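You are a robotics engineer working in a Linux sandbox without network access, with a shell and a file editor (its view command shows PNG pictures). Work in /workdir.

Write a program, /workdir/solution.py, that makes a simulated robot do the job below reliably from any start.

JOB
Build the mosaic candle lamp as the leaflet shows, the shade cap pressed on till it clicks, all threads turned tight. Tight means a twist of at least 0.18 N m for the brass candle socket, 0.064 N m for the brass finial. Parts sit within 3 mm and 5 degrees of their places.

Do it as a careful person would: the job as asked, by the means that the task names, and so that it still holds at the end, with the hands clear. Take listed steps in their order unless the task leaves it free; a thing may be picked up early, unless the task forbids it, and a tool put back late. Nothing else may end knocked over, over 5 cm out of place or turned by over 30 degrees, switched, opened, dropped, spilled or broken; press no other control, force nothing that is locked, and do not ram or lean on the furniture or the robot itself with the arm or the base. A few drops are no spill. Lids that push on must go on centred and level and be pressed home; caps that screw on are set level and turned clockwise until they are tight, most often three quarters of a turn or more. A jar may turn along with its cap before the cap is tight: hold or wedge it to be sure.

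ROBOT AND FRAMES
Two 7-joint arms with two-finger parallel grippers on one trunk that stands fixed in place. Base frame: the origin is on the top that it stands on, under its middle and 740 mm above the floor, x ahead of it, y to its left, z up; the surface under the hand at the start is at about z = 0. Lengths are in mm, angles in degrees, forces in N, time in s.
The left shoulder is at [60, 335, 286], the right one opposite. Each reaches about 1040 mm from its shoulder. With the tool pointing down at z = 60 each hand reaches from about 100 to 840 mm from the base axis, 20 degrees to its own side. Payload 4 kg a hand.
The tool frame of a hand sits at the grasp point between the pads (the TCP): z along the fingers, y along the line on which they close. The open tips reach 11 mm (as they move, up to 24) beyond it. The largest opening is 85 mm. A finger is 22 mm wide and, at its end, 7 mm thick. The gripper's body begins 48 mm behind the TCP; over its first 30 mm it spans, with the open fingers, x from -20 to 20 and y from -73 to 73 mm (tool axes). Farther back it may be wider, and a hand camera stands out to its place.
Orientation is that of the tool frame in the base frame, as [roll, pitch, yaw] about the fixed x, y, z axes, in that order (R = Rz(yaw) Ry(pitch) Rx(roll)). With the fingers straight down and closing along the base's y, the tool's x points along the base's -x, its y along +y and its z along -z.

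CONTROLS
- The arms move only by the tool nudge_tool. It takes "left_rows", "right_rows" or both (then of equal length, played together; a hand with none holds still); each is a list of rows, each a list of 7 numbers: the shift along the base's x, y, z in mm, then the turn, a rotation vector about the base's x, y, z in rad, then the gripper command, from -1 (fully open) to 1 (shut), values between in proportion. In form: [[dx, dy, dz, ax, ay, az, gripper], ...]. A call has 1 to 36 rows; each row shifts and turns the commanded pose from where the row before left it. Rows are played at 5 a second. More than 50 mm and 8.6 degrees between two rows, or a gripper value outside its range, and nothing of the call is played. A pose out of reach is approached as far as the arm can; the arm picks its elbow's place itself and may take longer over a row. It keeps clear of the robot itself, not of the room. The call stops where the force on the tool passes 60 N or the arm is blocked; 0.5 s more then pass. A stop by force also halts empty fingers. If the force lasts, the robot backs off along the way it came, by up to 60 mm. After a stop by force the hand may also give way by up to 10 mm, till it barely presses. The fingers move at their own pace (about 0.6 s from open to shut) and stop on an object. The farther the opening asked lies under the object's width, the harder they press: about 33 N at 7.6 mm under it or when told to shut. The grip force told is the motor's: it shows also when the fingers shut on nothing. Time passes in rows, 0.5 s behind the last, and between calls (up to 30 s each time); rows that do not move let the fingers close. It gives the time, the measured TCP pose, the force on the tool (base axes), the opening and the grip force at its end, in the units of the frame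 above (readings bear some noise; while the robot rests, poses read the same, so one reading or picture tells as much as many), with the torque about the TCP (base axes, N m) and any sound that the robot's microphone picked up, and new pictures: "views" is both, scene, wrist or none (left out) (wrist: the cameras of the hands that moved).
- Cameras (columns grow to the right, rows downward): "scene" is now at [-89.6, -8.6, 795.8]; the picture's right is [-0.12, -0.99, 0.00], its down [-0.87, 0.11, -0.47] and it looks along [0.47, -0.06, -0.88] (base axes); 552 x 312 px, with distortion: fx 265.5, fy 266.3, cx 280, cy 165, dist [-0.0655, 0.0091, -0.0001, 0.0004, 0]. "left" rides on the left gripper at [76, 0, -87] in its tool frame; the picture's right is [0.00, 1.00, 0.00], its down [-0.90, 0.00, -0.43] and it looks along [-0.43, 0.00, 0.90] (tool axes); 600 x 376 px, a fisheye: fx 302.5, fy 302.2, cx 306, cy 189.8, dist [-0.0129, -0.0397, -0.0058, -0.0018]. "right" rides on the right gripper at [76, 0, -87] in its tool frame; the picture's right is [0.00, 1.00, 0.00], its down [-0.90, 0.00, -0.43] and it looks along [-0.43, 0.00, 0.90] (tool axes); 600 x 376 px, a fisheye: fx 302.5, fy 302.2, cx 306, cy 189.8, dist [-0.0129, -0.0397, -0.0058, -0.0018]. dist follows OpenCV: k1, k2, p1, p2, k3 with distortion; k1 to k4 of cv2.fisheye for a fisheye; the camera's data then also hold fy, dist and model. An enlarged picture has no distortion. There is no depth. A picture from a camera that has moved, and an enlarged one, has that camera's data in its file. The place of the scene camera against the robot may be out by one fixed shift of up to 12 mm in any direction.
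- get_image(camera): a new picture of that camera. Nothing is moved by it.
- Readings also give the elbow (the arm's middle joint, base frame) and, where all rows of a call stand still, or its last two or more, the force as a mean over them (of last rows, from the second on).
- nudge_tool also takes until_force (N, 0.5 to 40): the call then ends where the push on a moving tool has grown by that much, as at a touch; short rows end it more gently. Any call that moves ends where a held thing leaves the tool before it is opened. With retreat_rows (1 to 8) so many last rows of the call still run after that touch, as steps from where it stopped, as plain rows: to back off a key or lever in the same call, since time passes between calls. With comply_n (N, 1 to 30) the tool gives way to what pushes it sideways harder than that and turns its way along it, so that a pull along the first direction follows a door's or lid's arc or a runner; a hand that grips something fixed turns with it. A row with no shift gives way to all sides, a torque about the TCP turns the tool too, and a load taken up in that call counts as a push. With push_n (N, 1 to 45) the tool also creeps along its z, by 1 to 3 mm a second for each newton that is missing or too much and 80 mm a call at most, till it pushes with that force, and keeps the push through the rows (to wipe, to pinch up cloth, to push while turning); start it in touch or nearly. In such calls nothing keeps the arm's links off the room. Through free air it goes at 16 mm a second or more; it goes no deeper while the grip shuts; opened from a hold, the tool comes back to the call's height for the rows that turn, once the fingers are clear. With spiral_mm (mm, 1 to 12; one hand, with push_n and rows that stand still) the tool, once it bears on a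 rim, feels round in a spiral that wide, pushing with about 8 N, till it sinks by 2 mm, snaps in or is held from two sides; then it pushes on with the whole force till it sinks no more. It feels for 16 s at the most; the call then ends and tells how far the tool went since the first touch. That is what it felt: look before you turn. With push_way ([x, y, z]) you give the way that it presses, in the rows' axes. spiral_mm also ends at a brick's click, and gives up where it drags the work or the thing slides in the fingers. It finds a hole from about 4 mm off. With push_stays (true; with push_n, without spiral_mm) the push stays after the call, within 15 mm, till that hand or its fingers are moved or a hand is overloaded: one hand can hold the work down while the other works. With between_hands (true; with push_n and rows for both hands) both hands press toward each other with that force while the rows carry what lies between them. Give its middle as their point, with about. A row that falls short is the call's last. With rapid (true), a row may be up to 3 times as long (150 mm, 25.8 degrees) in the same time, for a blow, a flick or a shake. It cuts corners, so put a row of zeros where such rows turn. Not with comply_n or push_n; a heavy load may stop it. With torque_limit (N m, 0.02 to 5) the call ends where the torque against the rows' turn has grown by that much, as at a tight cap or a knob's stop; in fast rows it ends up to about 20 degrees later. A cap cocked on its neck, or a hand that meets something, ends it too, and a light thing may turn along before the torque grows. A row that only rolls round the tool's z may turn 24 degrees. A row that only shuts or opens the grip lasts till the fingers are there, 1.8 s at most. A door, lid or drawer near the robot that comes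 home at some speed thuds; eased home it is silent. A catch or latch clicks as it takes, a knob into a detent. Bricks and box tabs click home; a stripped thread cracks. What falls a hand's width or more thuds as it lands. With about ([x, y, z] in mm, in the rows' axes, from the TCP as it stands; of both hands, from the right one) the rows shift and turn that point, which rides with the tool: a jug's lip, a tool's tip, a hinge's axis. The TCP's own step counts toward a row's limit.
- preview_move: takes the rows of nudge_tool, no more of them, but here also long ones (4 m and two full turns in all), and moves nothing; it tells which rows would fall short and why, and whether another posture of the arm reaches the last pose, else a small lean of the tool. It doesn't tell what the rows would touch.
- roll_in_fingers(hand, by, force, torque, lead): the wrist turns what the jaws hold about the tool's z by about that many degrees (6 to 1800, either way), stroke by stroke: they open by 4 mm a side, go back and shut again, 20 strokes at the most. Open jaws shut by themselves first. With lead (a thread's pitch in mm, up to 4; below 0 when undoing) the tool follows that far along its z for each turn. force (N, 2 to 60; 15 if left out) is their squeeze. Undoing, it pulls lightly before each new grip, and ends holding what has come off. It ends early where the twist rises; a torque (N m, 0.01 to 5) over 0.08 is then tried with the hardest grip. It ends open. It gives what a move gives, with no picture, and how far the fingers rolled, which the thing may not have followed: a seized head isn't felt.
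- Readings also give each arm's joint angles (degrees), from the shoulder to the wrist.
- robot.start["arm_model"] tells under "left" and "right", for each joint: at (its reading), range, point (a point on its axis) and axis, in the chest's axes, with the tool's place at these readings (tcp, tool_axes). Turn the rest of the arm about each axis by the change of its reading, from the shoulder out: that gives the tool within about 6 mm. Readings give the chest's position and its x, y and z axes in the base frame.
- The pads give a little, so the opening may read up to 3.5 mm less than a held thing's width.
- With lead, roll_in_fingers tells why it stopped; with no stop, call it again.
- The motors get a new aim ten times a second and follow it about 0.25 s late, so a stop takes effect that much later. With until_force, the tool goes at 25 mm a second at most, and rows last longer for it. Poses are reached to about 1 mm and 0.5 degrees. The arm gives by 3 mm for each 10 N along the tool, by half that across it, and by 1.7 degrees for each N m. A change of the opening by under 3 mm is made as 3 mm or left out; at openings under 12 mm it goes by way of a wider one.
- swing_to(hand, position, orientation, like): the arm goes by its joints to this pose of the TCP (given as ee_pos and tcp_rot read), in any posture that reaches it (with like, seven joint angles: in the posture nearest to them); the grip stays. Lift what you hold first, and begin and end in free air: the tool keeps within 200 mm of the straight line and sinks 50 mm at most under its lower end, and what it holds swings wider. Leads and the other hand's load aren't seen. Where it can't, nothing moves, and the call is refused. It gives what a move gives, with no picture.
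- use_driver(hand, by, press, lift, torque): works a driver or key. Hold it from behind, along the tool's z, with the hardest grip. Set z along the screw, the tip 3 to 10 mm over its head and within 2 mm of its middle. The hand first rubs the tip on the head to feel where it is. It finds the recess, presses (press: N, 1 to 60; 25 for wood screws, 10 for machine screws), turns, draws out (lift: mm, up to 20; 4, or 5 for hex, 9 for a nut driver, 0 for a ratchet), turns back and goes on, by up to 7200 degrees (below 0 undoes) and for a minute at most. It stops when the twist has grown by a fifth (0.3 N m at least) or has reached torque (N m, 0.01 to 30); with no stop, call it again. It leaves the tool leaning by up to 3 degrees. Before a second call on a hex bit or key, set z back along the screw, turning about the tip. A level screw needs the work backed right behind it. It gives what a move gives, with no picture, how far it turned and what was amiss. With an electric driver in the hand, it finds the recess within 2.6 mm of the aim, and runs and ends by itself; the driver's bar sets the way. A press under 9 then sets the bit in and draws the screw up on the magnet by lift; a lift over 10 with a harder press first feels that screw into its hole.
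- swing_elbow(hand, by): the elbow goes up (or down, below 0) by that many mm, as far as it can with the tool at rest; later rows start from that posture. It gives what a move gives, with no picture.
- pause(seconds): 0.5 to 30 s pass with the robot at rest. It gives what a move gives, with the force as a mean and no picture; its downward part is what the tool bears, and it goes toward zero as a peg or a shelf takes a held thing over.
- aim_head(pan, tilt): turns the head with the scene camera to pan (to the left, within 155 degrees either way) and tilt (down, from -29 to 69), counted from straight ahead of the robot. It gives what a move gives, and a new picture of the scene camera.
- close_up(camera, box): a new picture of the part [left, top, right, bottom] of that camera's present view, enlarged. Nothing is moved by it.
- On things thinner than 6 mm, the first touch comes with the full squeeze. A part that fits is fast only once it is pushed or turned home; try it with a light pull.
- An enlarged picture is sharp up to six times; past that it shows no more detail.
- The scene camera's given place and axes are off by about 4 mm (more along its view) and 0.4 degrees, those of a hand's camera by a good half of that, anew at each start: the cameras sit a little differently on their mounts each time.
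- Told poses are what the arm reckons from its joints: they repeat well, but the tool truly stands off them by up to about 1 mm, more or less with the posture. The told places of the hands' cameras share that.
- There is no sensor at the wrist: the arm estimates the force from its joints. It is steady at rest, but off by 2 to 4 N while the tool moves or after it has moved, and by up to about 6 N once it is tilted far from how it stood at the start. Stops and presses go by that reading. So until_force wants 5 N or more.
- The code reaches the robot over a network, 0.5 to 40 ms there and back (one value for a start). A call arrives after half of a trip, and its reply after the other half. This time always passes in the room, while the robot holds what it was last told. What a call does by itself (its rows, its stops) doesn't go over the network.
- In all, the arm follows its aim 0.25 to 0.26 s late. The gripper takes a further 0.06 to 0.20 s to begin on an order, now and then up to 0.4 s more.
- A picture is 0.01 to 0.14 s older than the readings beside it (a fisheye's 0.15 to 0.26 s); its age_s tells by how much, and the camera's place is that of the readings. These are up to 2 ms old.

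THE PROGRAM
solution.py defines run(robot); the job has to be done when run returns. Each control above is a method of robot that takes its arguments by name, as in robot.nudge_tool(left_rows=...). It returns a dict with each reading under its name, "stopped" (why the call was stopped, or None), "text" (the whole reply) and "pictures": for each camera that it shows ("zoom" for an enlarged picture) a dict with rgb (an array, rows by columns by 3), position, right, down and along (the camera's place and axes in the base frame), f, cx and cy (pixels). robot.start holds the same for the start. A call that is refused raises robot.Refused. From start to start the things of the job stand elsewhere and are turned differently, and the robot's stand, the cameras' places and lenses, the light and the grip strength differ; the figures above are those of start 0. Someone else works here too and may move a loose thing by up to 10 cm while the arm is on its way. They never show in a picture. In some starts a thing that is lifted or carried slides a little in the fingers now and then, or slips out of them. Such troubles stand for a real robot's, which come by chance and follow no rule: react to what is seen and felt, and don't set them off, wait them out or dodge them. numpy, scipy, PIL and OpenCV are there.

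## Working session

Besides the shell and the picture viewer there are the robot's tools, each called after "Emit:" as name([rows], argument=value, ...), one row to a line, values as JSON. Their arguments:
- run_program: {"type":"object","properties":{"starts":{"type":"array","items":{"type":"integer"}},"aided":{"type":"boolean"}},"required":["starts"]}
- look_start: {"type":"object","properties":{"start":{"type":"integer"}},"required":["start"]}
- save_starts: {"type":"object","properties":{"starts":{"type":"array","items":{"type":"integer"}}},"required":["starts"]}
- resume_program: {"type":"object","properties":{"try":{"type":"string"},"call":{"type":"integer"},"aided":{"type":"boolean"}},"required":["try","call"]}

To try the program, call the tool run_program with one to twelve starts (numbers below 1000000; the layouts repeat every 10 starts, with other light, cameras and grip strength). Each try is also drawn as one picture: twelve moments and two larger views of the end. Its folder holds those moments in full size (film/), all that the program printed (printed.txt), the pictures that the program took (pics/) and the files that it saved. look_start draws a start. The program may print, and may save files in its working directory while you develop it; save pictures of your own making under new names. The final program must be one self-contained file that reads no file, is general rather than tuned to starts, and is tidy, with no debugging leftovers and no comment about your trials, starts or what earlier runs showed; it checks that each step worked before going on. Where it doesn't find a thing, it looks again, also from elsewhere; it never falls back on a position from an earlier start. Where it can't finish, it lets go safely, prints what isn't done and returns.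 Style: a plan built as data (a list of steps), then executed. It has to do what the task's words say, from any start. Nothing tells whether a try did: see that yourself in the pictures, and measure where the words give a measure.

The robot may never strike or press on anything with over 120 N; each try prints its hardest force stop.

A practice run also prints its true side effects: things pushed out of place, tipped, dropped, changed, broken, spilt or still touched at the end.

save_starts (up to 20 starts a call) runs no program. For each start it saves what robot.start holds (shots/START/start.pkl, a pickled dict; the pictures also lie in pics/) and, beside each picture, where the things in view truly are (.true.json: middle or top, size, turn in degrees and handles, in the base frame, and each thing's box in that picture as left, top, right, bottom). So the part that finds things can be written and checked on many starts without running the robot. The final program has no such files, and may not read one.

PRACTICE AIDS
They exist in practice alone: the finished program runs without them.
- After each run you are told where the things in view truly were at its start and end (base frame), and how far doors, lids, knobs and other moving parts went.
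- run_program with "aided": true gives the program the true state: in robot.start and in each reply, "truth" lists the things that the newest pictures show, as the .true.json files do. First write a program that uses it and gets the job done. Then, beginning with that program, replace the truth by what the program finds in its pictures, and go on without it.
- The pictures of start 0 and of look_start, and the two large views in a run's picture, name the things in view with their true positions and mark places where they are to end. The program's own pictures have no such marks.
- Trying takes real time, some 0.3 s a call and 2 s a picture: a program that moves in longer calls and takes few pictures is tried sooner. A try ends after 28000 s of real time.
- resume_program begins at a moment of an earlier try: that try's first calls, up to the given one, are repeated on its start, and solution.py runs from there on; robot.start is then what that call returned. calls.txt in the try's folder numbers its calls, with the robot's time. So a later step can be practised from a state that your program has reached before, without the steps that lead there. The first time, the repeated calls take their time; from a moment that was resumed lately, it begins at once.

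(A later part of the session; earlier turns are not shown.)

```bash
cd /workdir; ls -la . src dev; cat src/a_parts.py
```

```text
.:
total 68
drwxr-xr-x  8 agent agent  4096 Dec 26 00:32 .
drwxr-xr-x 22 root  root   4096 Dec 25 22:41 ..
drwxr-xr-x  2 agent agent  4096 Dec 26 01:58 dev
drwxr-xr-x  2 agent agent  4096 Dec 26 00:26 pics
drwxr-xr-x 35 agent agent  4096 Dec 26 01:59 runs
drwxr-xr-x 22 agent agent  4096 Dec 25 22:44 shots
-rw-r--r--  1 agent agent 36618 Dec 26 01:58 solution.py
drwxr-xr-x  2 agent agent  4096 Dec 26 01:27 src
drwxr-xr-x  3 agent agent  4096 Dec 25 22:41 start0

dev:
total 184
drwxr-xr-x 2 agent agent  4096 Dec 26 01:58 .
drwxr-xr-x 8 agent agent  4096 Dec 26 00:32 ..
-rw-r--r-- 1 agent agent 35024 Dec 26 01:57 _cat.py
-rw-r--r-- 1 agent agent  2503 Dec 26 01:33 ba.py
-rw-r--r-- 1 agent agent  3607 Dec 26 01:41 ba2.py
-rw-r--r-- 1 agent agent   800 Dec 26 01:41 ba3.py
-rw-r--r-- 1 agent agent  2099 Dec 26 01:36 bench.py
-rw-r--r-- 1 agent agent   901 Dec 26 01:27 cal.py
-rw-r--r-- 1 agent agent  1017 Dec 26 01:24 data.py
-rw-r--r-- 1 agent agent   790 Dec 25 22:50 e1.py
-rw-r--r-- 1 agent agent   582 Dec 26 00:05 e10.py
-rw-r--r-- 1 agent agent  1397 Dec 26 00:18 e11.py
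-rw-r--r-- 1 agent agent  1594 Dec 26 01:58 e12.py
-rw-r--r-- 1 agent agent  1709 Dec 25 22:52 e2.py
-rw-r--r-- 1 agent agent  1519 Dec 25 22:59 e3.py
-rw-r--r-- 1 agent agent   655 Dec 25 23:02 e4.py
-rw-r--r-- 1 agent agent   650 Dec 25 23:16 e5.py
-rw-r--r-- 1 agent agent  1636 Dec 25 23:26 e6.py
-rw-r--r-- 1 agent agent   492 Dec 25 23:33 e7.py
-rw-r--r-- 1 agent agent   894 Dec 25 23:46 e8.py
-rw-r--r-- 1 agent agent   939 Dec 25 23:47 e9.py
-rw-r--r-- 1 agent agent  1862 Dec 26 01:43 held.py
-rw-r--r-- 1 agent agent   889 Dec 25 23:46 leaf.py
-rw-r--r-- 1 agent agent   488 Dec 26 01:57 leaf2.py
-rw-r--r-- 1 agent agent  1300 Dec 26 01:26 lib.py
-rw-r--r-- 1 agent agent   760 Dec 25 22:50 mont.py
-rw-r--r-- 1 agent agent  3079 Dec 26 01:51 mounts.pkl
-rw-r--r-- 1 agent agent  1148 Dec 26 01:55 o1
-rw-r--r-- 1 agent agent   962 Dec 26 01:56 o2
-rw-r--r-- 1 agent agent  1298 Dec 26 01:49 rec.py
-rw-r--r-- 1 agent agent  1667 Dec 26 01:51 rec2.py
-rw-r--r-- 1 agent agent  1084 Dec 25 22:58 rect.py
-rw-r--r-- 1 agent agent  1281 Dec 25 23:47 rect2.py
-rw-r--r-- 1 agent agent 11175 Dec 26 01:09 truth_job.py
-rw-r--r-- 1 agent agent  4710 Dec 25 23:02 xlib.py

src:
total 52
drwxr-xr-x 2 agent agent  4096 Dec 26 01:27 .
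drwxr-xr-x 8 agent agent  4096 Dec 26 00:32 ..
-rw-r--r-- 1 agent agent  8328 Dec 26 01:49 a_parts.py
-rw-r--r-- 1 agent agent 17153 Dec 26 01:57 b_vision.py
-rw-r--r-- 1 agent agent  9543 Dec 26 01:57 c_arm.py
"""Builds the mosaic candle lamp with the right arm; the left one steadies the cap for the finial.

Lengths are in mm, angles in degrees, forces in N. Poses are 4 x 4 frames in the base frame.
"""
from dataclasses import dataclass
from functools import cached_property

import cv2
import numpy as np
from scipy import ndimage
from scipy.spatial import ConvexHull
from scipy.spatial.transform import Rotation


# ------------------------------------------------------------------ geometry

UP = np.array([0.0, 0.0, 1.0])


def unit(v):
    return v / (np.linalg.norm(v, axis=-1, keepdims=True) + 1e-12)


def spin(axis, degrees):
    return cv2.Rodrigues(np.radians(degrees) * np.asarray(axis, float))[0]


def rotvec(rotation):
    return Rotation.from_matrix(rotation).as_rotvec()


def frame(position=(0, 0, 0), rotation=np.eye(3)):
    pose = np.eye(4)
    pose[:3, :3], pose[:3, 3] = rotation, position
    return pose


def place(pose, points):
    return points @ pose[:3, :3].T + pose[:3, 3]


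def local(pose, points):
    return (points - pose[:3, 3]) @ pose[:3, :3]


def shifted(pose, shift):
    return frame(pose[:3, 3] + shift, pose[:3, :3])


def at_height(pose, z):
    return shifted(pose, UP * (z - pose[2, 3]))


def turned(pose, rotation, pivot):
    return frame(pivot + rotation @ (pose[:3, 3] - pivot), rotation @ pose[:3, :3])


def tilt_of(pose):
    return np.degrees(np.arccos(np.clip(pose[2, 2], -1, 1)))


def apart(a, b):
    """Level distance between two poses."""
    return np.linalg.norm(a[:2, 3] - b[:2, 3])


def tool_pose(position, heading, lean=0.0):
    """The tool with its camera facing `heading`, and its fingers raised that way by `lean`."""
    return frame(position, spin(UP, heading) @ spin([0, 1, 0], 180 - lean))


# ------------------------------------------------------------------ the parts

@dataclass(eq=False)
class Part:
    """A turned part. Its frame sits in the middle of its base, with z along its axis."""
    name: str
    colour: str
    section: list        # corners (radius, height) of its half section, anticlockwise
    rests: tuple = ()    # the tilts at which it can lie when it has fallen
    width: float = 0     # the opening at which the fingers hold it
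    waist: float = 0     # height at which the fingers meet it
    grasp: float = 0     # height of the TCP when it is picked up
    entry: float = 0     # height of its base when it first meets the lamp
    seat: float = 0      # height of its base in the finished lamp

    CELL, MARGIN = 0.25, 50

    @cached_property
    def corners(self):
        return np.array(self.section, float)

    @property
    def radius(self):
        return self.corners[:, 0].max()

    @property
    def height(self):
        return self.corners[:, 1].max()

    @cached_property
    def field(self):
        """Signed distance from the half section, by height and radius."""
        size = (np.array([self.height + 2 * self.MARGIN, self.radius + self.MARGIN]) / self.CELL).astype(int)
        solid = np.zeros(size, np.uint8)
        cv2.fillPoly(solid, [np.int32((self.corners + [0, self.MARGIN]) / self.CELL * 16)], 1, shift=4)
        outside, inside = (cv2.distanceTransform(mask, cv2.DIST_L2, 0) for mask in (1 - solid, solid))
        return (outside - inside) * self.CELL

    def distance(self, points):
        """Signed distance of points given in the part's frame."""
        cell = np.stack([points[..., 2] + self.MARGIN, np.hypot(points[..., 0], points[..., 1])], -1) / self.CELL
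        near = np.clip(cell, 0, np.array(self.field.shape) - 1)
        index = np.rint(near).astype(int)
        return self.field[index[..., 0], index[..., 1]] + np.linalg.norm(cell - near, axis=-1) * self.CELL

    @cached_property
    def middle(self):
        """Its centre of mass."""
        rows, columns = np.nonzero(self.field < 0)
        return UP * (np.average(rows, weights=columns) * self.CELL - self.MARGIN)

    @cached_property
    def footing(self):
        """The tilt from which it still falls back on its base."""
        return np.degrees(np.arctan2(self.corners[self.corners[:, 1] == 0, 0].max(), self.middle[2]))

    @cached_property
    def spheres(self):
        """Points (x, y, z, radius 0) all over its convex hull, for checking clearances."""
        both = np.vstack([self.corners, self.corners * [-1, 1]])
        angles = np.radians(np.arange(0, 360, 30))
        return np.array([(r * np.cos(a), r * np.sin(a), z, 0)
                         for r, z in both[ConvexHull(both).vertices] if r > 0 for a in angles])

    def on_table(self, rotation, point):
        """Its pose when it touches the table, so turned, with its middle over that point."""
        r, z = self.corners.T
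        lowest = (z * rotation[2, 2] - r * np.hypot(*rotation[:2, 2])).min()
        return frame(np.r_[(point - rotation @ self.middle)[:2], -lowest], rotation)

    def attitudes(self):
        """Every way in which it can lie on the table, upright first."""
        return [spin(UP, way) @ spin([0, 1, 0], tilt)
                for tilt in (0, *self.rests) for way in (range(0, 360, 15) if tilt % 180 else [0])]


BEAD = [(4.5, 1.3), (5.7, 0), (7, 0), (10.9, 1.7), (12.7, 5), (13.5, 9), (12.7, 13), (10.9, 16.3), (7, 18), (4.5, 18)]
GLOBE = [(30.5, 18.1), (36.4, 22.3), (41.6, 27.3), (46, 32.9), (49.7, 38.9), (52.4, 45.4), (53.8, 52.5), (54, 58.8),
         (53.3, 65.5), (51.3, 72.7), (48.3, 78.5), (45.2, 84.9), (41.2, 90.7), (35.6, 95.3), (29.6, 99.5)]

FOOT = Part("foot", "brass", [(0, 0), (57, 0), (58, 6), (51.2, 10.5), (40, 15), (26, 18), (4, 18), (4, 134.3),
                              (3.4, 136), (0, 136)])
DOME = Part("dome", "brass", [(4.5, 1.3), (5.7, 0), (26, 0), (26, 8.7), (20, 17.1), (8.2, 24), (4.5, 24)],
            rests=(90, 150, 180), width=50.5, waist=4, grasp=24, entry=136, seat=18)
BLUE = Part("blue bead", "blue", BEAD, rests=(70, 90, 110, 180), width=26, waist=9, grasp=26, entry=136, seat=42)
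BALUSTER = Part("baluster", "brass", [(4.5, 1.3), (5.7, 0), (10, 0), (16, 10.3), (16.6, 16.6), (8, 31.2), (7.7, 37),
                                      (11.6, 41), (12.1, 44.3), (4.5, 44.3)],
                rests=(60, 99, 180), width=32, waist=14, grasp=33, entry=136, seat=60)
RED = Part("red bead", "red", BEAD, rests=(70, 90, 110, 180), width=26, waist=9, grasp=26, entry=136, seat=104)
RING = Part("shade ring", "brass", [(4.5, 1.3), (5.7, 0), (27.7, 0), (29.1, 1.4), (29.2, 15), (27.2, 15), (26, 3.9),
                                    (4.5, 3.9)], rests=(90, 180), width=57.3, waist=8, grasp=22, entry=136, seat=122)
SOCKET = Part("candle socket", "brass", [(0, 12), (4, 12), (4, 1.3), (5.3, 0), (15.6, 0), (16.5, 29), (13.5, 29),
                                         (12.4, 15), (0, 15)],
              rests=(88, 180), width=32, waist=19, grasp=38, entry=136, seat=126)
CANDLE = Part("candle", "cream", [(0, 0), (10.7, 0), (12, 1.3), (12, 32), (11.3, 38.3), (0.6, 38.3), (0.6, 43),
                                  (0, 43)], rests=(90, 180), width=23.6, waist=22, grasp=46, entry=155, seat=141)
SHADE = Part("shade", "mosaic", [(21.6, 0), (24, 0), (24, 14), *GLOBE, (21.7, 103), (21.8, 118), (19.2, 118)],
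             rests=(56, 73, 90, 107, 124, 180), width=43.6, waist=111, grasp=124, entry=184, seat=126)
CAP = Part("shade cap", "brass", [(0, 13), (22.3, 12), (22.3, 1.5), (23.8, 0), (26, 0), (26, 13.2), (25.3, 15),
                                  (20.8, 22.3), (8.5, 27.3), (2.4, 27.3), (2.2, 36.6), (0, 36.6)],
           rests=(90, 141), width=52, waist=8, grasp=25, entry=244, seat=233)
FINIAL = Part("finial", "brass", [(0, 10), (2.6, 10), (2.6, 1.3), (3.8, 0), (8.8, 0), (10, 1.2), (10, 12), (11.7, 16),
                                  (12.3, 20.5), (9.8, 26.3), (1, 39.3), (0, 39.3)],
              rests=(83, 118), width=24.4, waist=20, grasp=34, entry=269, seat=260)
PARTS = [FOOT, DOME, BLUE, BALUSTER, RED, RING, SOCKET, CANDLE, SHADE, CAP, FINIAL]

TINTS = {"brass": (0.14, -0.16), "red": (0.37, 0.03), "blue": (-0.01, 0.25), "cream": (0.06, -0.02),
         "mosaic": (-0.01, 0.03)}      # red and blue against green, counted from the table's tint

# The leaflet is an easel. Its frame sits in the middle of its lower front edge, with x out of the front.
LEAFLET_WIDTH, LEAFLET_HEIGHT, LEAFLET_DEPTH, LEAFLET_RAKE = 420, 265, 193, 134
```

```bash
cd /workdir; cat src/b_vision.py
```

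```text
# ------------------------------------------------------------------ pictures

class Picture:
    """A picture with its lens and its place. `mount` corrects the told place of the camera."""

    def __init__(self, data, mount=np.eye(4), table=None):
        self.rgb = cv2.GaussianBlur(data["rgb"].astype(np.float32), (0, 0), 0.7)
        self.told = frame(data["position"], np.column_stack([data["right"], data["down"], data["along"]]))
        self.pose = self.told @ mount
        self.focal = np.array([data["f"], data.get("fy", data["f"])], float)
        self.centre = np.array([data["cx"], data["cy"]], float)
        self.size = np.array(self.rgb.shape[1::-1])
        # The lens, as a table from the angle off its axis to the distance from the picture's centre.
        self.angles = np.linspace(0, 1.2, 1200)
        k = data.get("dist", [0, 0])
        if data.get("model") == "fisheye":
            self.radii = self.angles * np.polyval([*k[::-1], 1], self.angles ** 2)
        else:
            self.radii = np.tan(self.angles) * np.polyval([k[1], k[0], 1], np.tan(self.angles) ** 2)
        self.table = self.commonest_tint() if table is None else table

    @property
    def eye(self):
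        return self.pose[:3, 3]

    def project(self, points):
        x, y, z = np.moveaxis(local(self.pose, points), -1, 0)
        off = np.hypot(x, y) + 1e-9
        radius = np.interp(np.arctan2(off, z), self.angles, self.radii, right=50) / off
        return np.stack([x * radius, y * radius], -1) * self.focal + self.centre

    def point_at(self, pixel, z):
        """Where the ray through a pixel meets that height."""
        off = (np.asarray(pixel) - self.centre) / self.focal
        angle = np.interp(np.linalg.norm(off), self.radii, self.angles)
        ray = self.pose[:3, :3] @ np.r_[unit(off) * np.sin(angle), np.cos(angle)]
        return self.eye + ray * (z - self.eye[2]) / min(ray[2], -0.05)

    def grain(self, point):
        """The size of a pixel at a point."""
        ray = unit(point - self.eye)
        steps = np.linalg.svd(ray[None])[2][1:]
        return 1 / max(np.linalg.norm(self.project(point + steps) - self.project(point), axis=1).min(), 0.05)

    def shows(self, points, margin=2):
        pixels = self.project(points)
        return ((pixels >= margin) & (pixels < self.size - margin)).all(-1)

    def sample(self, image, points):
        pixels = self.project(points).astype(np.float32).reshape(-1, points.shape[-2], 2)
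        values = cv2.remap(image, pixels, None, cv2.INTER_LINEAR, borderMode=cv2.BORDER_REPLICATE)
        return values.reshape(points.shape[:-1] + image.shape[2:])

    @cached_property
    def tint(self):
        """Red and blue against green, free of the brightness."""
        return (self.rgb[..., ::2] - self.rgb[..., 1:2]) / (self.rgb.sum(-1, keepdims=True) + 12)

    def commonest_tint(self):
        """The tint of the table: the least red one among those that fill much of the picture."""
        tints = cv2.blur(self.tint, (5, 5))[self.rgb.sum(-1) > 150]
        counts, reds, blues = np.histogram2d(*tints.T, bins=80, range=[(-0.2, 0.2)] * 2)
        counts = ndimage.gaussian_filter(counts, 1.5)
        i, j = np.argwhere((counts == ndimage.maximum_filter(counts, 5)) & (counts >= 0.3 * counts.max()))[0]
        return np.median(tints[np.linalg.norm(tints - [reds[i], blues[j]], axis=1) < 0.025], axis=0)

    @cached_property
    def foreign(self):
        """0 where the picture shows the bare table, 1 where it shows something else."""
        off = np.linalg.norm(cv2.GaussianBlur(self.tint, (0, 0), 0.6) - self.table, axis=-1)
        level = np.maximum(0.4 * cv2.dilate(off, np.ones((5, 5))), 0.038)
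        mask = np.maximum(np.clip(1.5 * off / level - 1, 0, 1), self.rgb.sum(-1) < 70).astype(np.float32)
        return ndimage.grey_closing(mask, 5)

    @cached_property
    def paper(self):
        """1 where the picture is as pale as paper."""
        pale = np.linalg.norm(self.tint - self.table - [0.055, 0.04], axis=-1) < 0.045
        bright = self.rgb.sum(-1) > 0.8 * np.median(self.rgb.sum(-1))
        return ndimage.grey_closing(np.float32(pale & bright), 5)

    @cached_property
    def features(self):
        """Two colour differences and a little of the brightness, in which edges are sought."""
        return np.dstack([self.rgb[..., ::2] - self.rgb[..., 1:2], 0.4 * self.rgb[..., 1]])

    def patches(self):
        """Whatever lies on the table with table round it: (point, radius, colour), the largest first."""
        gaps, _ = ndimage.label(self.foreign < 0.5)
        mask = np.bincount(gaps.ravel())[gaps] < 150
        depth = cv2.distanceTransform(np.uint8(mask | (gaps == 0)), cv2.DIST_L2, 5)
        peaks = np.argwhere((depth >= 2.5) & (depth == cv2.dilate(depth, np.ones((5, 5)))))
        angles = np.radians(np.arange(0, 360, 10))
        circle, taken = np.column_stack([np.sin(angles), np.cos(angles)]), []
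        for peak in sorted(peaks, key=lambda peak: -depth[tuple(peak)]):
            size = depth[tuple(peak)]
            round_ = ndimage.map_coordinates(self.foreign, (peak + circle * (1.5 * size + 3)).T, order=0, cval=1)
            if round_.mean() > 0.6 or any(np.linalg.norm(peak - other) < 1.3 * reach for other, reach in taken):
                continue
            taken.append((peak, size))
            inside = np.int32(peak + circle * size * np.array([0.3, 0.55, 0.8])[:, None, None]).reshape(-1, 2)
            tint = np.median(self.tint[tuple(np.clip(inside, 0, self.size[::-1] - 1).T)], axis=0) - self.table
            point = self.point_at(peak[::-1], 12)
            yield point, size * self.grain(point), min(TINTS, key=lambda name: np.linalg.norm(tint - TINTS[name]))


# ------------------------------------------------------------------ fitting parts to pictures

@dataclass
class Outline:
    """Points on the edges that a part shows, with their directions across the edge."""
    points: np.ndarray
    normals: np.ndarray
    outer: np.ndarray      # whether the background lies beside the point


def outline(part, pose, eye, hiders=(), count=60):
    """The silhouette and the creases of a part, without what it or the `hiders` cover."""
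    eye_here = local(pose, eye)
    away, bearing = np.hypot(*eye_here[:2]) + 1e-6, np.arctan2(eye_here[1], eye_here[0])
    spacing = 2 * np.pi * max(part.radius, 16) / count
    corners = part.corners
    sides = np.roll(corners, -1, axis=0) - corners
    faces = unit(sides[:, ::-1] * [1, -1])
    rows = []      # radius, height, bearing from the eye's, and the edge's direction (outward, round, up)
    for i, (corner, side, face) in enumerate(zip(corners, sides, faces)):
        if corner[0] == 0 and side[0] == 0:
            continue
        level = corner - [0, eye_here[2]]
        if abs(face @ level) < abs(face[0] * away):
            graze, steps = np.arccos(face @ level / (face[0] * away)), int(np.linalg.norm(side) / spacing) + 1
            rows += [(*(corner + side * (k + 0.5) / steps), sign * graze, side[0], 0, side[1])
                     for k in range(steps) for sign in (-1, 1)]
        if corner[0] > 0:
            round_ = np.linspace(0, 2 * np.pi, max(int(2 * np.pi * corner[0] / spacing), 24), endpoint=False)
            this, last = (f @ level < f[0] * away * np.cos(round_) for f in (face, faces[i - 1]))
            sharp = face @ faces[i - 1] < 0.75 and side @ faces[i - 1] < 0
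            rows += [(*corner, angle, 0, 1, 0) for angle in round_[(this != last) | (this & last & sharp)]]
    r, z, angle, outward, round_, up = np.array(rows).T
    cos, sin = np.cos(angle + bearing), np.sin(angle + bearing)
    points = np.column_stack([r * cos, r * sin, z])
    rays = unit(eye_here - points)
    normals = unit(np.cross(rays, np.column_stack([outward * cos - round_ * sin, outward * sin + round_ * cos, up])))

    path = rays[:, None] * np.arange(1, 2.5 * part.radius + part.height, 1.5 + spacing / 8)[:, None]
    visible = part.distance(points[:, None] + path).min(1) > -0.4
    points, normals, path = points[visible], normals[visible], path[visible]
    beside = [part.distance((points + side * normals)[:, None] - path + path[:, :1]).min(1) for side in (-1.2, 1.2)]
    normals *= np.where(beside[1] >= beside[0], 1, -1)[:, None]
    points, normals, outer = place(pose, points), normals @ pose[:3, :3].T, np.maximum(*beside) > 0.5
    for other, other_pose in hiders:
        path = points[:, None] + unit(eye - points)[:, None] * np.arange(1, 330, 3)[:, None]
        visible = other.distance(local(other_pose, path)).min(1) > -0.3
        points, normals, outer = points[visible], normals[visible], outer[visible]
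    return Outline(points, normals, outer)


def edge_profiles(picture, edges, span, rough=False):
    """How strong an edge is at each offset across the outline: offsets, and strengths from 0 to 1.

    With `rough`, only the borders against the table count.
    """
    step = max(picture.grain(edges.points.mean(0)) * 0.7, span / 30)
    offsets = np.arange(-int(span / step) - 10, int(span / step) + 11) * step
    across = edges.points[:, None] + edges.normals[:, None] * offsets[:, None]
    if rough:
        fall = -ndimage.gaussian_filter1d(picture.sample(picture.foreign, across), 1.3, axis=1, order=1)
        return offsets, np.clip(4 * fall, 0, 1) * (edges.outer & picture.shows(edges.points, 6))[:, None]
    values = picture.sample(picture.features, across)
    slope = np.linalg.norm(ndimage.gaussian_filter1d(values, 1.3, axis=1, order=1), axis=-1)
    slope /= ndimage.gaussian_filter1d(values[..., 2], 2, axis=1) + 12
    crest = ndimage.maximum_filter1d(slope, 9, axis=1)
    peak = slope - ndimage.grey_opening(slope, (1, 15))
    strength = (slope / (crest + 1e-9)) ** 4 * peak ** 2 / (peak ** 2 + 0.035 ** 2)
    strength[:, :3] = strength[:, -3:] = 0
    return offsets, strength * picture.shows(edges.points, 6)[:, None]


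def rigid_rates(edges, pivot):
    """How a shift (mm) and a turn (rad) about the pivot move each point across its edge."""
    return np.hstack([edges.normals, np.cross(edges.points - pivot, edges.normals)])


def nudged(pose, change, pivot):
    return shifted(turned(pose, cv2.Rodrigues(change[3:])[0], pivot), change[:3])


def pull_to_edges(sets, slack, done, reach):
    """The change of the unknowns that brings outlines onto edges.

    Each set holds offsets, strengths and rates. `slack` is how far each unknown is trusted to
    stay from its first value, and `done` how far it has already gone.
    """
    change = np.zeros(len(slack))
    for blur in np.geomspace(reach, reach / 3, 6):
        normal, pull = np.diag(1 / slack ** 2), -(done + change) / slack ** 2
        for offsets, strength, rates in sets:
            step = offsets[1] - offsets[0]
            width = max(blur, 1.5 * step)
            misses = offsets - (rates @ change)[:, None]
            weights = strength * np.exp(-0.5 * (misses / width) ** 2)
            total = weights.sum(1) + 1e-9
            trust = total / (total + 1.0) / (width + 0.3) ** 2
            normal += rates.T @ (rates * trust[:, None])
            pull += rates.T @ (trust * (weights * misses).sum(1) / total)
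        change += np.linalg.solve(normal, pull)
    return change


UPRIGHT = np.array([10, 10, 1e-3, 1e-6, 1e-6, 1e-6])     # slack of a part that stands on a known height
FALLEN = np.array([10, 10, 0.7, 0.03, 0.03, 0.5])
FREE = np.array([10, 10, 10, 0.2, 0.2, 0.2])


def refine(part, pose, pictures, slack, hiders=(), reach=2.0):
    """The nearby pose whose outline lies best on the edges in the pictures."""
    done = np.zeros(6)
    for reach in (reach, reach / 2, reach / 4, 0.4):
        pivot, sets = place(pose, UP * part.height / 2), []
        for picture in pictures:
            edges = outline(part, pose, picture.eye, hiders, 90)
            if len(edges.points):
                sets.append((*edge_profiles(picture, edges, 2.5 * reach + 0.5), rigid_rates(edges, pivot)))
        change = pull_to_edges(sets, slack, done, reach)
        pose, done = nudged(pose, change, pivot), done + change
    return pose


def agreement(part, pose, picture, hiders=()):
    """For each point of the outline, how well the picture has an edge there; and the outline."""
    edges = outline(part, pose, picture.eye, hiders, 90)
    if len(edges.points) == 0:
        return np.zeros(0), edges
    offsets, strength = edge_profiles(picture, edges, 1.0)
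    width = 0.35 + 0.5 * (offsets[1] - offsets[0])
    return (strength * np.exp(-0.5 * (offsets / width) ** 4)).max(1), edges


def grid(span, step, first=(1, 0, 0), second=(0, 1, 0)):
    ticks = np.arange(-int(span / step), int(span / step) + 1) * step
    return (ticks[:, None, None] * np.array(first) + ticks[None, :, None] * np.array(second)).reshape(-1, 3)


def standing_out(picture, edges, shifts):
    """For each shift of an outline, how well it has something inside it and the table outside."""
    if edges.outer.sum() < 8:
        return np.zeros(len(shifts))
    points, normals = edges.points[edges.outer], edges.normals[edges.outer]
    gap = max(1.0, 1.3 * picture.grain(points[0]))
    inside, outside = (picture.sample(picture.foreign, shifts[:, None] + (points + side * normals))
                       for side in (-gap - 1.2, gap))
    return (inside * (1.25 - outside) * picture.shows(shifts[:, None] + points)).mean(1) - 0.25


def scan_table(part, pose, picture, span, step, hiders=()):
    """The level shift of a pose at which it stands out best from the table: (score, pose)."""
    shifts = grid(span, step)
    scores = standing_out(picture, outline(part, pose, picture.eye, hiders, 36), shifts)
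    return scores.max(), shifted(pose, shifts[scores.argmax()])


def likeness(part, pose, pictures):
    """How well the pictures show this part, so posed, on the table. Holes, studs and wicks count extra."""
    marks = []
    for picture in pictures:
        matches, edges = agreement(part, pose, picture)
        details = matches[np.linalg.norm(local(pose, edges.points)[:, :2], axis=1) < 6]
        marks.append((matches.mean() + standing_out(picture, edges, np.zeros((1, 3)))[0]) / 2
                     + 0.2 * np.clip((details - 0.45).sum() / 20, -1, 1))
    return np.mean(marks)


def recognise(parts, pictures, point, fallen):
    """Which of the parts the pictures show near a point, and how it lies: (likeness, part, pose)."""
    eye, found = pictures[0].eye, []
    for part in parts:
        guesses = []
        for rotation in part.attitudes()[:None if fallen else 1]:
            height = place(part.on_table(rotation, point), part.middle)[2]
            pose = part.on_table(rotation, point + (eye - point) * (height - point[2]) / (eye[2] - point[2]))
            guesses.append(scan_table(part, pose, pictures[0], 7 + part.height / 8, 1.3))
        ranked = sorted(guesses[1:], key=lambda guess: -guess[0])
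        for _, pose in guesses[:1] + ranked[:12] + [guess for guess in ranked[12:] if tilt_of(guess[1]) > 179]:
            upright = tilt_of(pose) < 1
            pose = refine(part, pose, pictures, UPRIGHT if upright else FALLEN, reach=2.5)
            found.append((likeness(part, pose, pictures) + 0.02 * upright, part, pose))
    return max(found, key=lambda entry: entry[0])


def fit_near(part, pose, picture, shifts, slack, hiders=()):
    """A part against any background, within those shifts of a pose: (agreement, pose)."""
    edges = outline(part, pose, picture.eye, hiders, 50)
    gap = max(0.6, 1.5 * picture.grain(pose[:3, 3]))
    one, two = (picture.sample(picture.features, shifts[:, None] + (edges.points + side * edges.normals))
                for side in (-gap, gap))
    contrast = np.linalg.norm(one - two, axis=-1) / (one[..., 2] + two[..., 2] + 24)
    scores, tries = (contrast / (contrast + 0.12)).mean(1), [pose]
    for _ in range(3):
        best = shifts[scores.argmax()]
        tries.append(shifted(pose, best))
        scores[np.linalg.norm(shifts - best, axis=1) < 3] = 0
    tries = [refine(part, each, [picture], slack, hiders, reach=1.2) for each in tries]
    return max(((agreement(part, each, picture, hiders)[0].mean(), each) for each in tries), key=lambda fit: fit[0])


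def calibrate(pictures, foot):
    """From pictures of the foot taken all round it: the camera's mount, and the foot's pose."""
    slack, done = np.array([10, 10, 3, 3, 4, 0.005, 0.005, 0.005]), np.zeros(8)
    mount, start = np.eye(4), foot[:2, 3]
    for reach in (7.0, 4.0, 2.0, 1.0, 0.6, 0.4):
        sets = []
        for picture in pictures:
            picture.pose = picture.told @ mount
            edges = outline(FOOT, foot, picture.eye, count=120)
            rates = rigid_rates(edges, picture.eye)
            axes = picture.pose[:3, :3]
            sets.append((*edge_profiles(picture, edges, 2.5 * reach + 0.5, rough=reach > 1),
                         np.hstack([rates[:, :2], -rates[:, :3] @ axes, -rates[:, 3:] @ axes])))
        done += pull_to_edges(sets, slack, done, reach)
        foot = frame(np.r_[start + done[:2], 0])
        mount = frame(done[2:5], cv2.Rodrigues(done[5:])[0])
    return mount, foot
```

```bash
cd /workdir; cat src/c_arm.py
```

```text
# ------------------------------------------------------------------ the arms

FULL_OPENING = 85.0
REACH = 722          # from the shoulder to the wrist, with some to spare
WRIST = 310          # from the wrist to the TCP


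class Trouble(Exception):
    """A step did not go as it should."""


def finger_reach(opening):
    """How far the fingertips stand out beyond the TCP."""
    return np.interp(opening, [0, 26, 50, 70, 85], [24, 23.3, 20.5, 16, 11])


def gripper_spheres(opening):
    """Spheres (x, y, z, radius) in the tool frame that cover the gripper, its camera and the wrist."""
    tip, pad, knuckle = finger_reach(opening), opening / 2 + 4, 46 + 0.15 * opening
    finger = [(7, pad, tip - 4, 4), (7, pad + 1, tip - 18, 5), (6, pad + 5, tip - 34, 8), (6, pad + 13, tip - 52, 12),
              (6, knuckle, -52, 14), (6, knuckle, -82, 14), (0, 20, -68, 20)]
    body = [(0, 0, -120, 38), (0, 0, -160, 38), (0, 0, -205, 38), (0, 0, -260, 50), (0, 0, -320, 50),
            (-40, 0, -105, 22), (81, 0, -101, 25), (54, 22, -155, 27), (54, -22, -155, 27)]
    return np.array([(i * x, j * y, z, r) for x, y, z, r in finger for i in (-1, 1) for j in (-1, 1)] + body)


class Link:
    """The robot, with its latest readings."""

    def __init__(self, robot):
        self.robot, self.readings = robot, dict(robot.start)

    def call(self, control, **arguments):
        try:
            reply = getattr(self.robot, control)(**arguments)
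        except self.robot.Refused as refusal:
            raise Trouble(f"{control} was refused: {refusal}") from None
        self.readings.update(reply)
        return reply


class Hand:
    """One arm with its gripper."""

    def __init__(self, link, side):
        self.link, self.side = link, side
        self.sign = 1 if side == "left" else -1
        self.shoulder = np.array([60.0, 335.0 * self.sign, 286.0])
        self.opening = FULL_OPENING
        self.heard = ""
        self.aim = self.pose      # the pose that the motors were last told to hold

    def reading(self, name):
        return np.array(self.link.readings[f"{self.side}_{name}"], float)

    @property
    def pose(self):
        rotation = Rotation.from_euler("xyz", self.reading("tcp_rot"), degrees=True)
        return frame(self.reading("ee_pos"), rotation.as_matrix())

    @property
    def width(self):
        return float(self.reading("gripper_width"))

    def easy_heading(self, position):
        """The heading that puts the last joint in the middle of its range."""
        x, y = position[:2] - self.shoulder[:2]
        return np.degrees(np.arctan2(y, x)) + 165 * self.sign

    def heading(self, pose):
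        """The heading of a tool pose, counted the way that the last joint can turn."""
        middle = self.easy_heading(pose[:3, 3])
        return middle + (np.degrees(np.arctan2(-pose[0, 1], pose[1, 1])) - middle + 180) % 360 - 180

    def reaches(self, pose):
        return 250 < np.linalg.norm(pose[:3, 3] - WRIST * pose[:3, 2] - self.shoulder) < REACH

    def line(self, start, end, pace=40.0):
        """Poses from after `start` to `end`, at most `pace` mm and 8 degrees apart."""
        turn = self.heading(end) - self.heading(start)
        bend = rotvec(spin(UP, -turn) @ end[:3, :3] @ start[:3, :3].T)
        shift = end[:3, 3] - start[:3, 3]
        count = int(max(np.linalg.norm(shift) / pace, np.hypot(turn, np.degrees(np.linalg.norm(bend))) / 8)) + 1
        return [frame(start[:3, 3] + t * shift, spin(UP, t * turn) @ cv2.Rodrigues(t * bend)[0] @ start[:3, :3])
                for t in np.arange(1, count + 1) / count]

    def follow(self, poses, **options):
        """Plays one row for each pose, at the present opening. Returns why it was stopped, or None."""
        command = 1 - 2 * self.opening / FULL_OPENING
        for first in range(0, len(poses), 36):
            chain = [self.aim, *poses[first:first + 36]]
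            rows = [np.r_[b[:3, 3] - a[:3, 3], rotvec(b[:3, :3] @ a[:3, :3].T), command].tolist()
                    for a, b in zip(chain, chain[1:])]
            reply = self.link.call("nudge_tool", **{f"{self.side}_rows": rows}, **options)
            self.heard += str(reply.get("heard") or "")
            self.aim = chain[-1]
            if reply["stopped"] or "push_n" in options or not self.is_at(self.aim, 8, 4):
                self.aim = self.pose
            if reply["stopped"]:
                return reply["stopped"]
        return None

    def move(self, *stations, pace=40.0, **options):
        """Goes along straight lines through the stations. Returns why it was stopped, or None."""
        poses = [self.aim]
        for station in stations:
            poses += self.line(poses[-1], station, pace)
        return self.follow(poses[1:] + poses[-1:], **options)

    def is_at(self, pose, mm, degrees):
        here = self.pose
        return (np.linalg.norm(here[:3, 3] - pose[:3, 3]) < mm
                and np.linalg.norm(rotvec(here[:3, :3] @ pose[:3, :3].T)) < np.radians(degrees))

    def go(self, *stations, pace=40.0):
        """A move through free air, which has to arrive."""
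        stopped = self.move(*stations, pace=pace)
        if not stopped and not self.is_at(stations[-1], 1.5, 1):
            self.aim = self.pose
            stopped = self.move(stations[-1], pace=pace)
        if stopped or not self.is_at(stations[-1], 6, 4):
            raise Trouble(f"the {self.side} hand did not arrive: {stopped or 'it fell short'}")

    def grip(self, opening):
        self.opening = float(np.clip(opening, 0, FULL_OPENING))
        return self.follow([self.aim])

    def swing(self, position, heading, lean, like):
        self.link.call("swing_to", hand=self.side, position=[float(v) for v in position],
                       orientation=[180.0, float(lean), float(heading % 360 - 180)], like=like)
        self.aim = self.pose
        if not self.is_at(tool_pose(position, heading, lean), 10, 5):
            raise Trouble(f"the {self.side} arm did not swing round")


# ------------------------------------------------------------------ the workplace

POSTS = [((0, 0), 48, 900), ((60, 335), 55, 380), ((60, -335), 55, 330)]    # the mast and the arms' bases


class World:
    """Where things were last seen, and how much room they leave."""

    CELL = 5
    CELLS = np.dstack([*np.mgrid[-300:1000:CELL, -900:600:CELL], np.zeros((260, 300))])

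    def __init__(self):
        self.poses = {}
        self.fitted = []      # the parts that sit on the foot
        self.leaflet = None
        self.bare = np.zeros(self.CELLS.shape[:2], bool)      # where the bare table has been seen

    def note_table(self, picture):
        steep = np.linalg.norm(self.CELLS - picture.eye, axis=-1) < 1.7 * picture.eye[2]
        self.bare |= steep & picture.shows(self.CELLS) & (picture.sample(picture.foreign, self.CELLS) < 0.5)

    def fit_leaflet(self, pictures):
        """Stands the leaflet wherever paper borders on the table, and keeps the pose that fits best."""
        paper = np.any([each.sample(each.paper, self.CELLS) * each.shows(self.CELLS) > 0.5 for each in pictures], 0)
        edge = self.CELLS[paper & ~self.bare & ndimage.binary_dilation(self.bare) & (self.CELLS[..., 0] > 0)]
        half, slope = LEAFLET_WIDTH / 2, LEAFLET_RAKE / LEAFLET_HEIGHT
        along = np.linspace(7 - half, half - 7, 7)
        pattern = np.array([(-z * slope, y, z, 1) for z in (6, 50, 110, 180) for y in along]
                           + [(-z * slope, y, z, -1) for z in (6, 50, 110, 180) for y in (-half - 7, half + 7)]
                           + [(x, y, 0, -1) for x in (7, 40) for y in along])
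        best = 0.3 * len(pictures) * (pattern[:, 3] > 0).sum()
        for yaw in range(0, 360 if len(edge) else 0, 2):
            points = edge[:, None] + pattern[:, :3] @ spin(UP, yaw).T
            scores = sum((each.sample(each.paper, points) * each.shows(points)) @ pattern[:, 3] for each in pictures)
            if scores.max() > best:
                best, self.leaflet = scores.max(), frame(edge[scores.argmax()], spin(UP, yaw))

    def open_places(self, part):
        """Places on the table where that part has most room, the best first."""
        table = self.bare.copy()
        for other, pose in self.poses.items():
            table |= np.linalg.norm((self.CELLS - pose[:3, 3])[..., :2], axis=-1) < other.radius + other.height / 3
        inland = ndimage.distance_transform_edt(ndimage.binary_closing(table, iterations=3))[::6, ::6] * self.CELL
        points = self.CELLS[::6, ::6][inland > 60]
        room = np.minimum(self.gaps(points + UP * 10, [part]), inland[inland > 60])
        return points[np.argsort(-room)][:(room > part.radius + 25).sum()]

    def gaps(self, points, without=()):
        """How far each point is from the nearest thing."""
        gaps = [part.distance(local(pose, points)) for part, pose in self.poses.items() if part not in without]
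        gaps += [np.maximum(np.linalg.norm(points[:, :2] - foot, axis=1) - radius, points[:, 2] - top)
                 for foot, radius, top in POSTS]
        if self.leaflet is not None:
            x, y, z = local(self.leaflet, points).T
            face = (x * LEAFLET_HEIGHT + z * LEAFLET_RAKE) / np.hypot(LEAFLET_HEIGHT, LEAFLET_RAKE)
            gaps.append(np.max([face, -x - LEAFLET_DEPTH, abs(y) - LEAFLET_WIDTH / 2, z - LEAFLET_HEIGHT], axis=0))
        return np.min(gaps, axis=0)

    def clearance(self, spheres, without=()):
        return (self.gaps(spheres[:, :3], without) - spheres[:, 3]).min()
```

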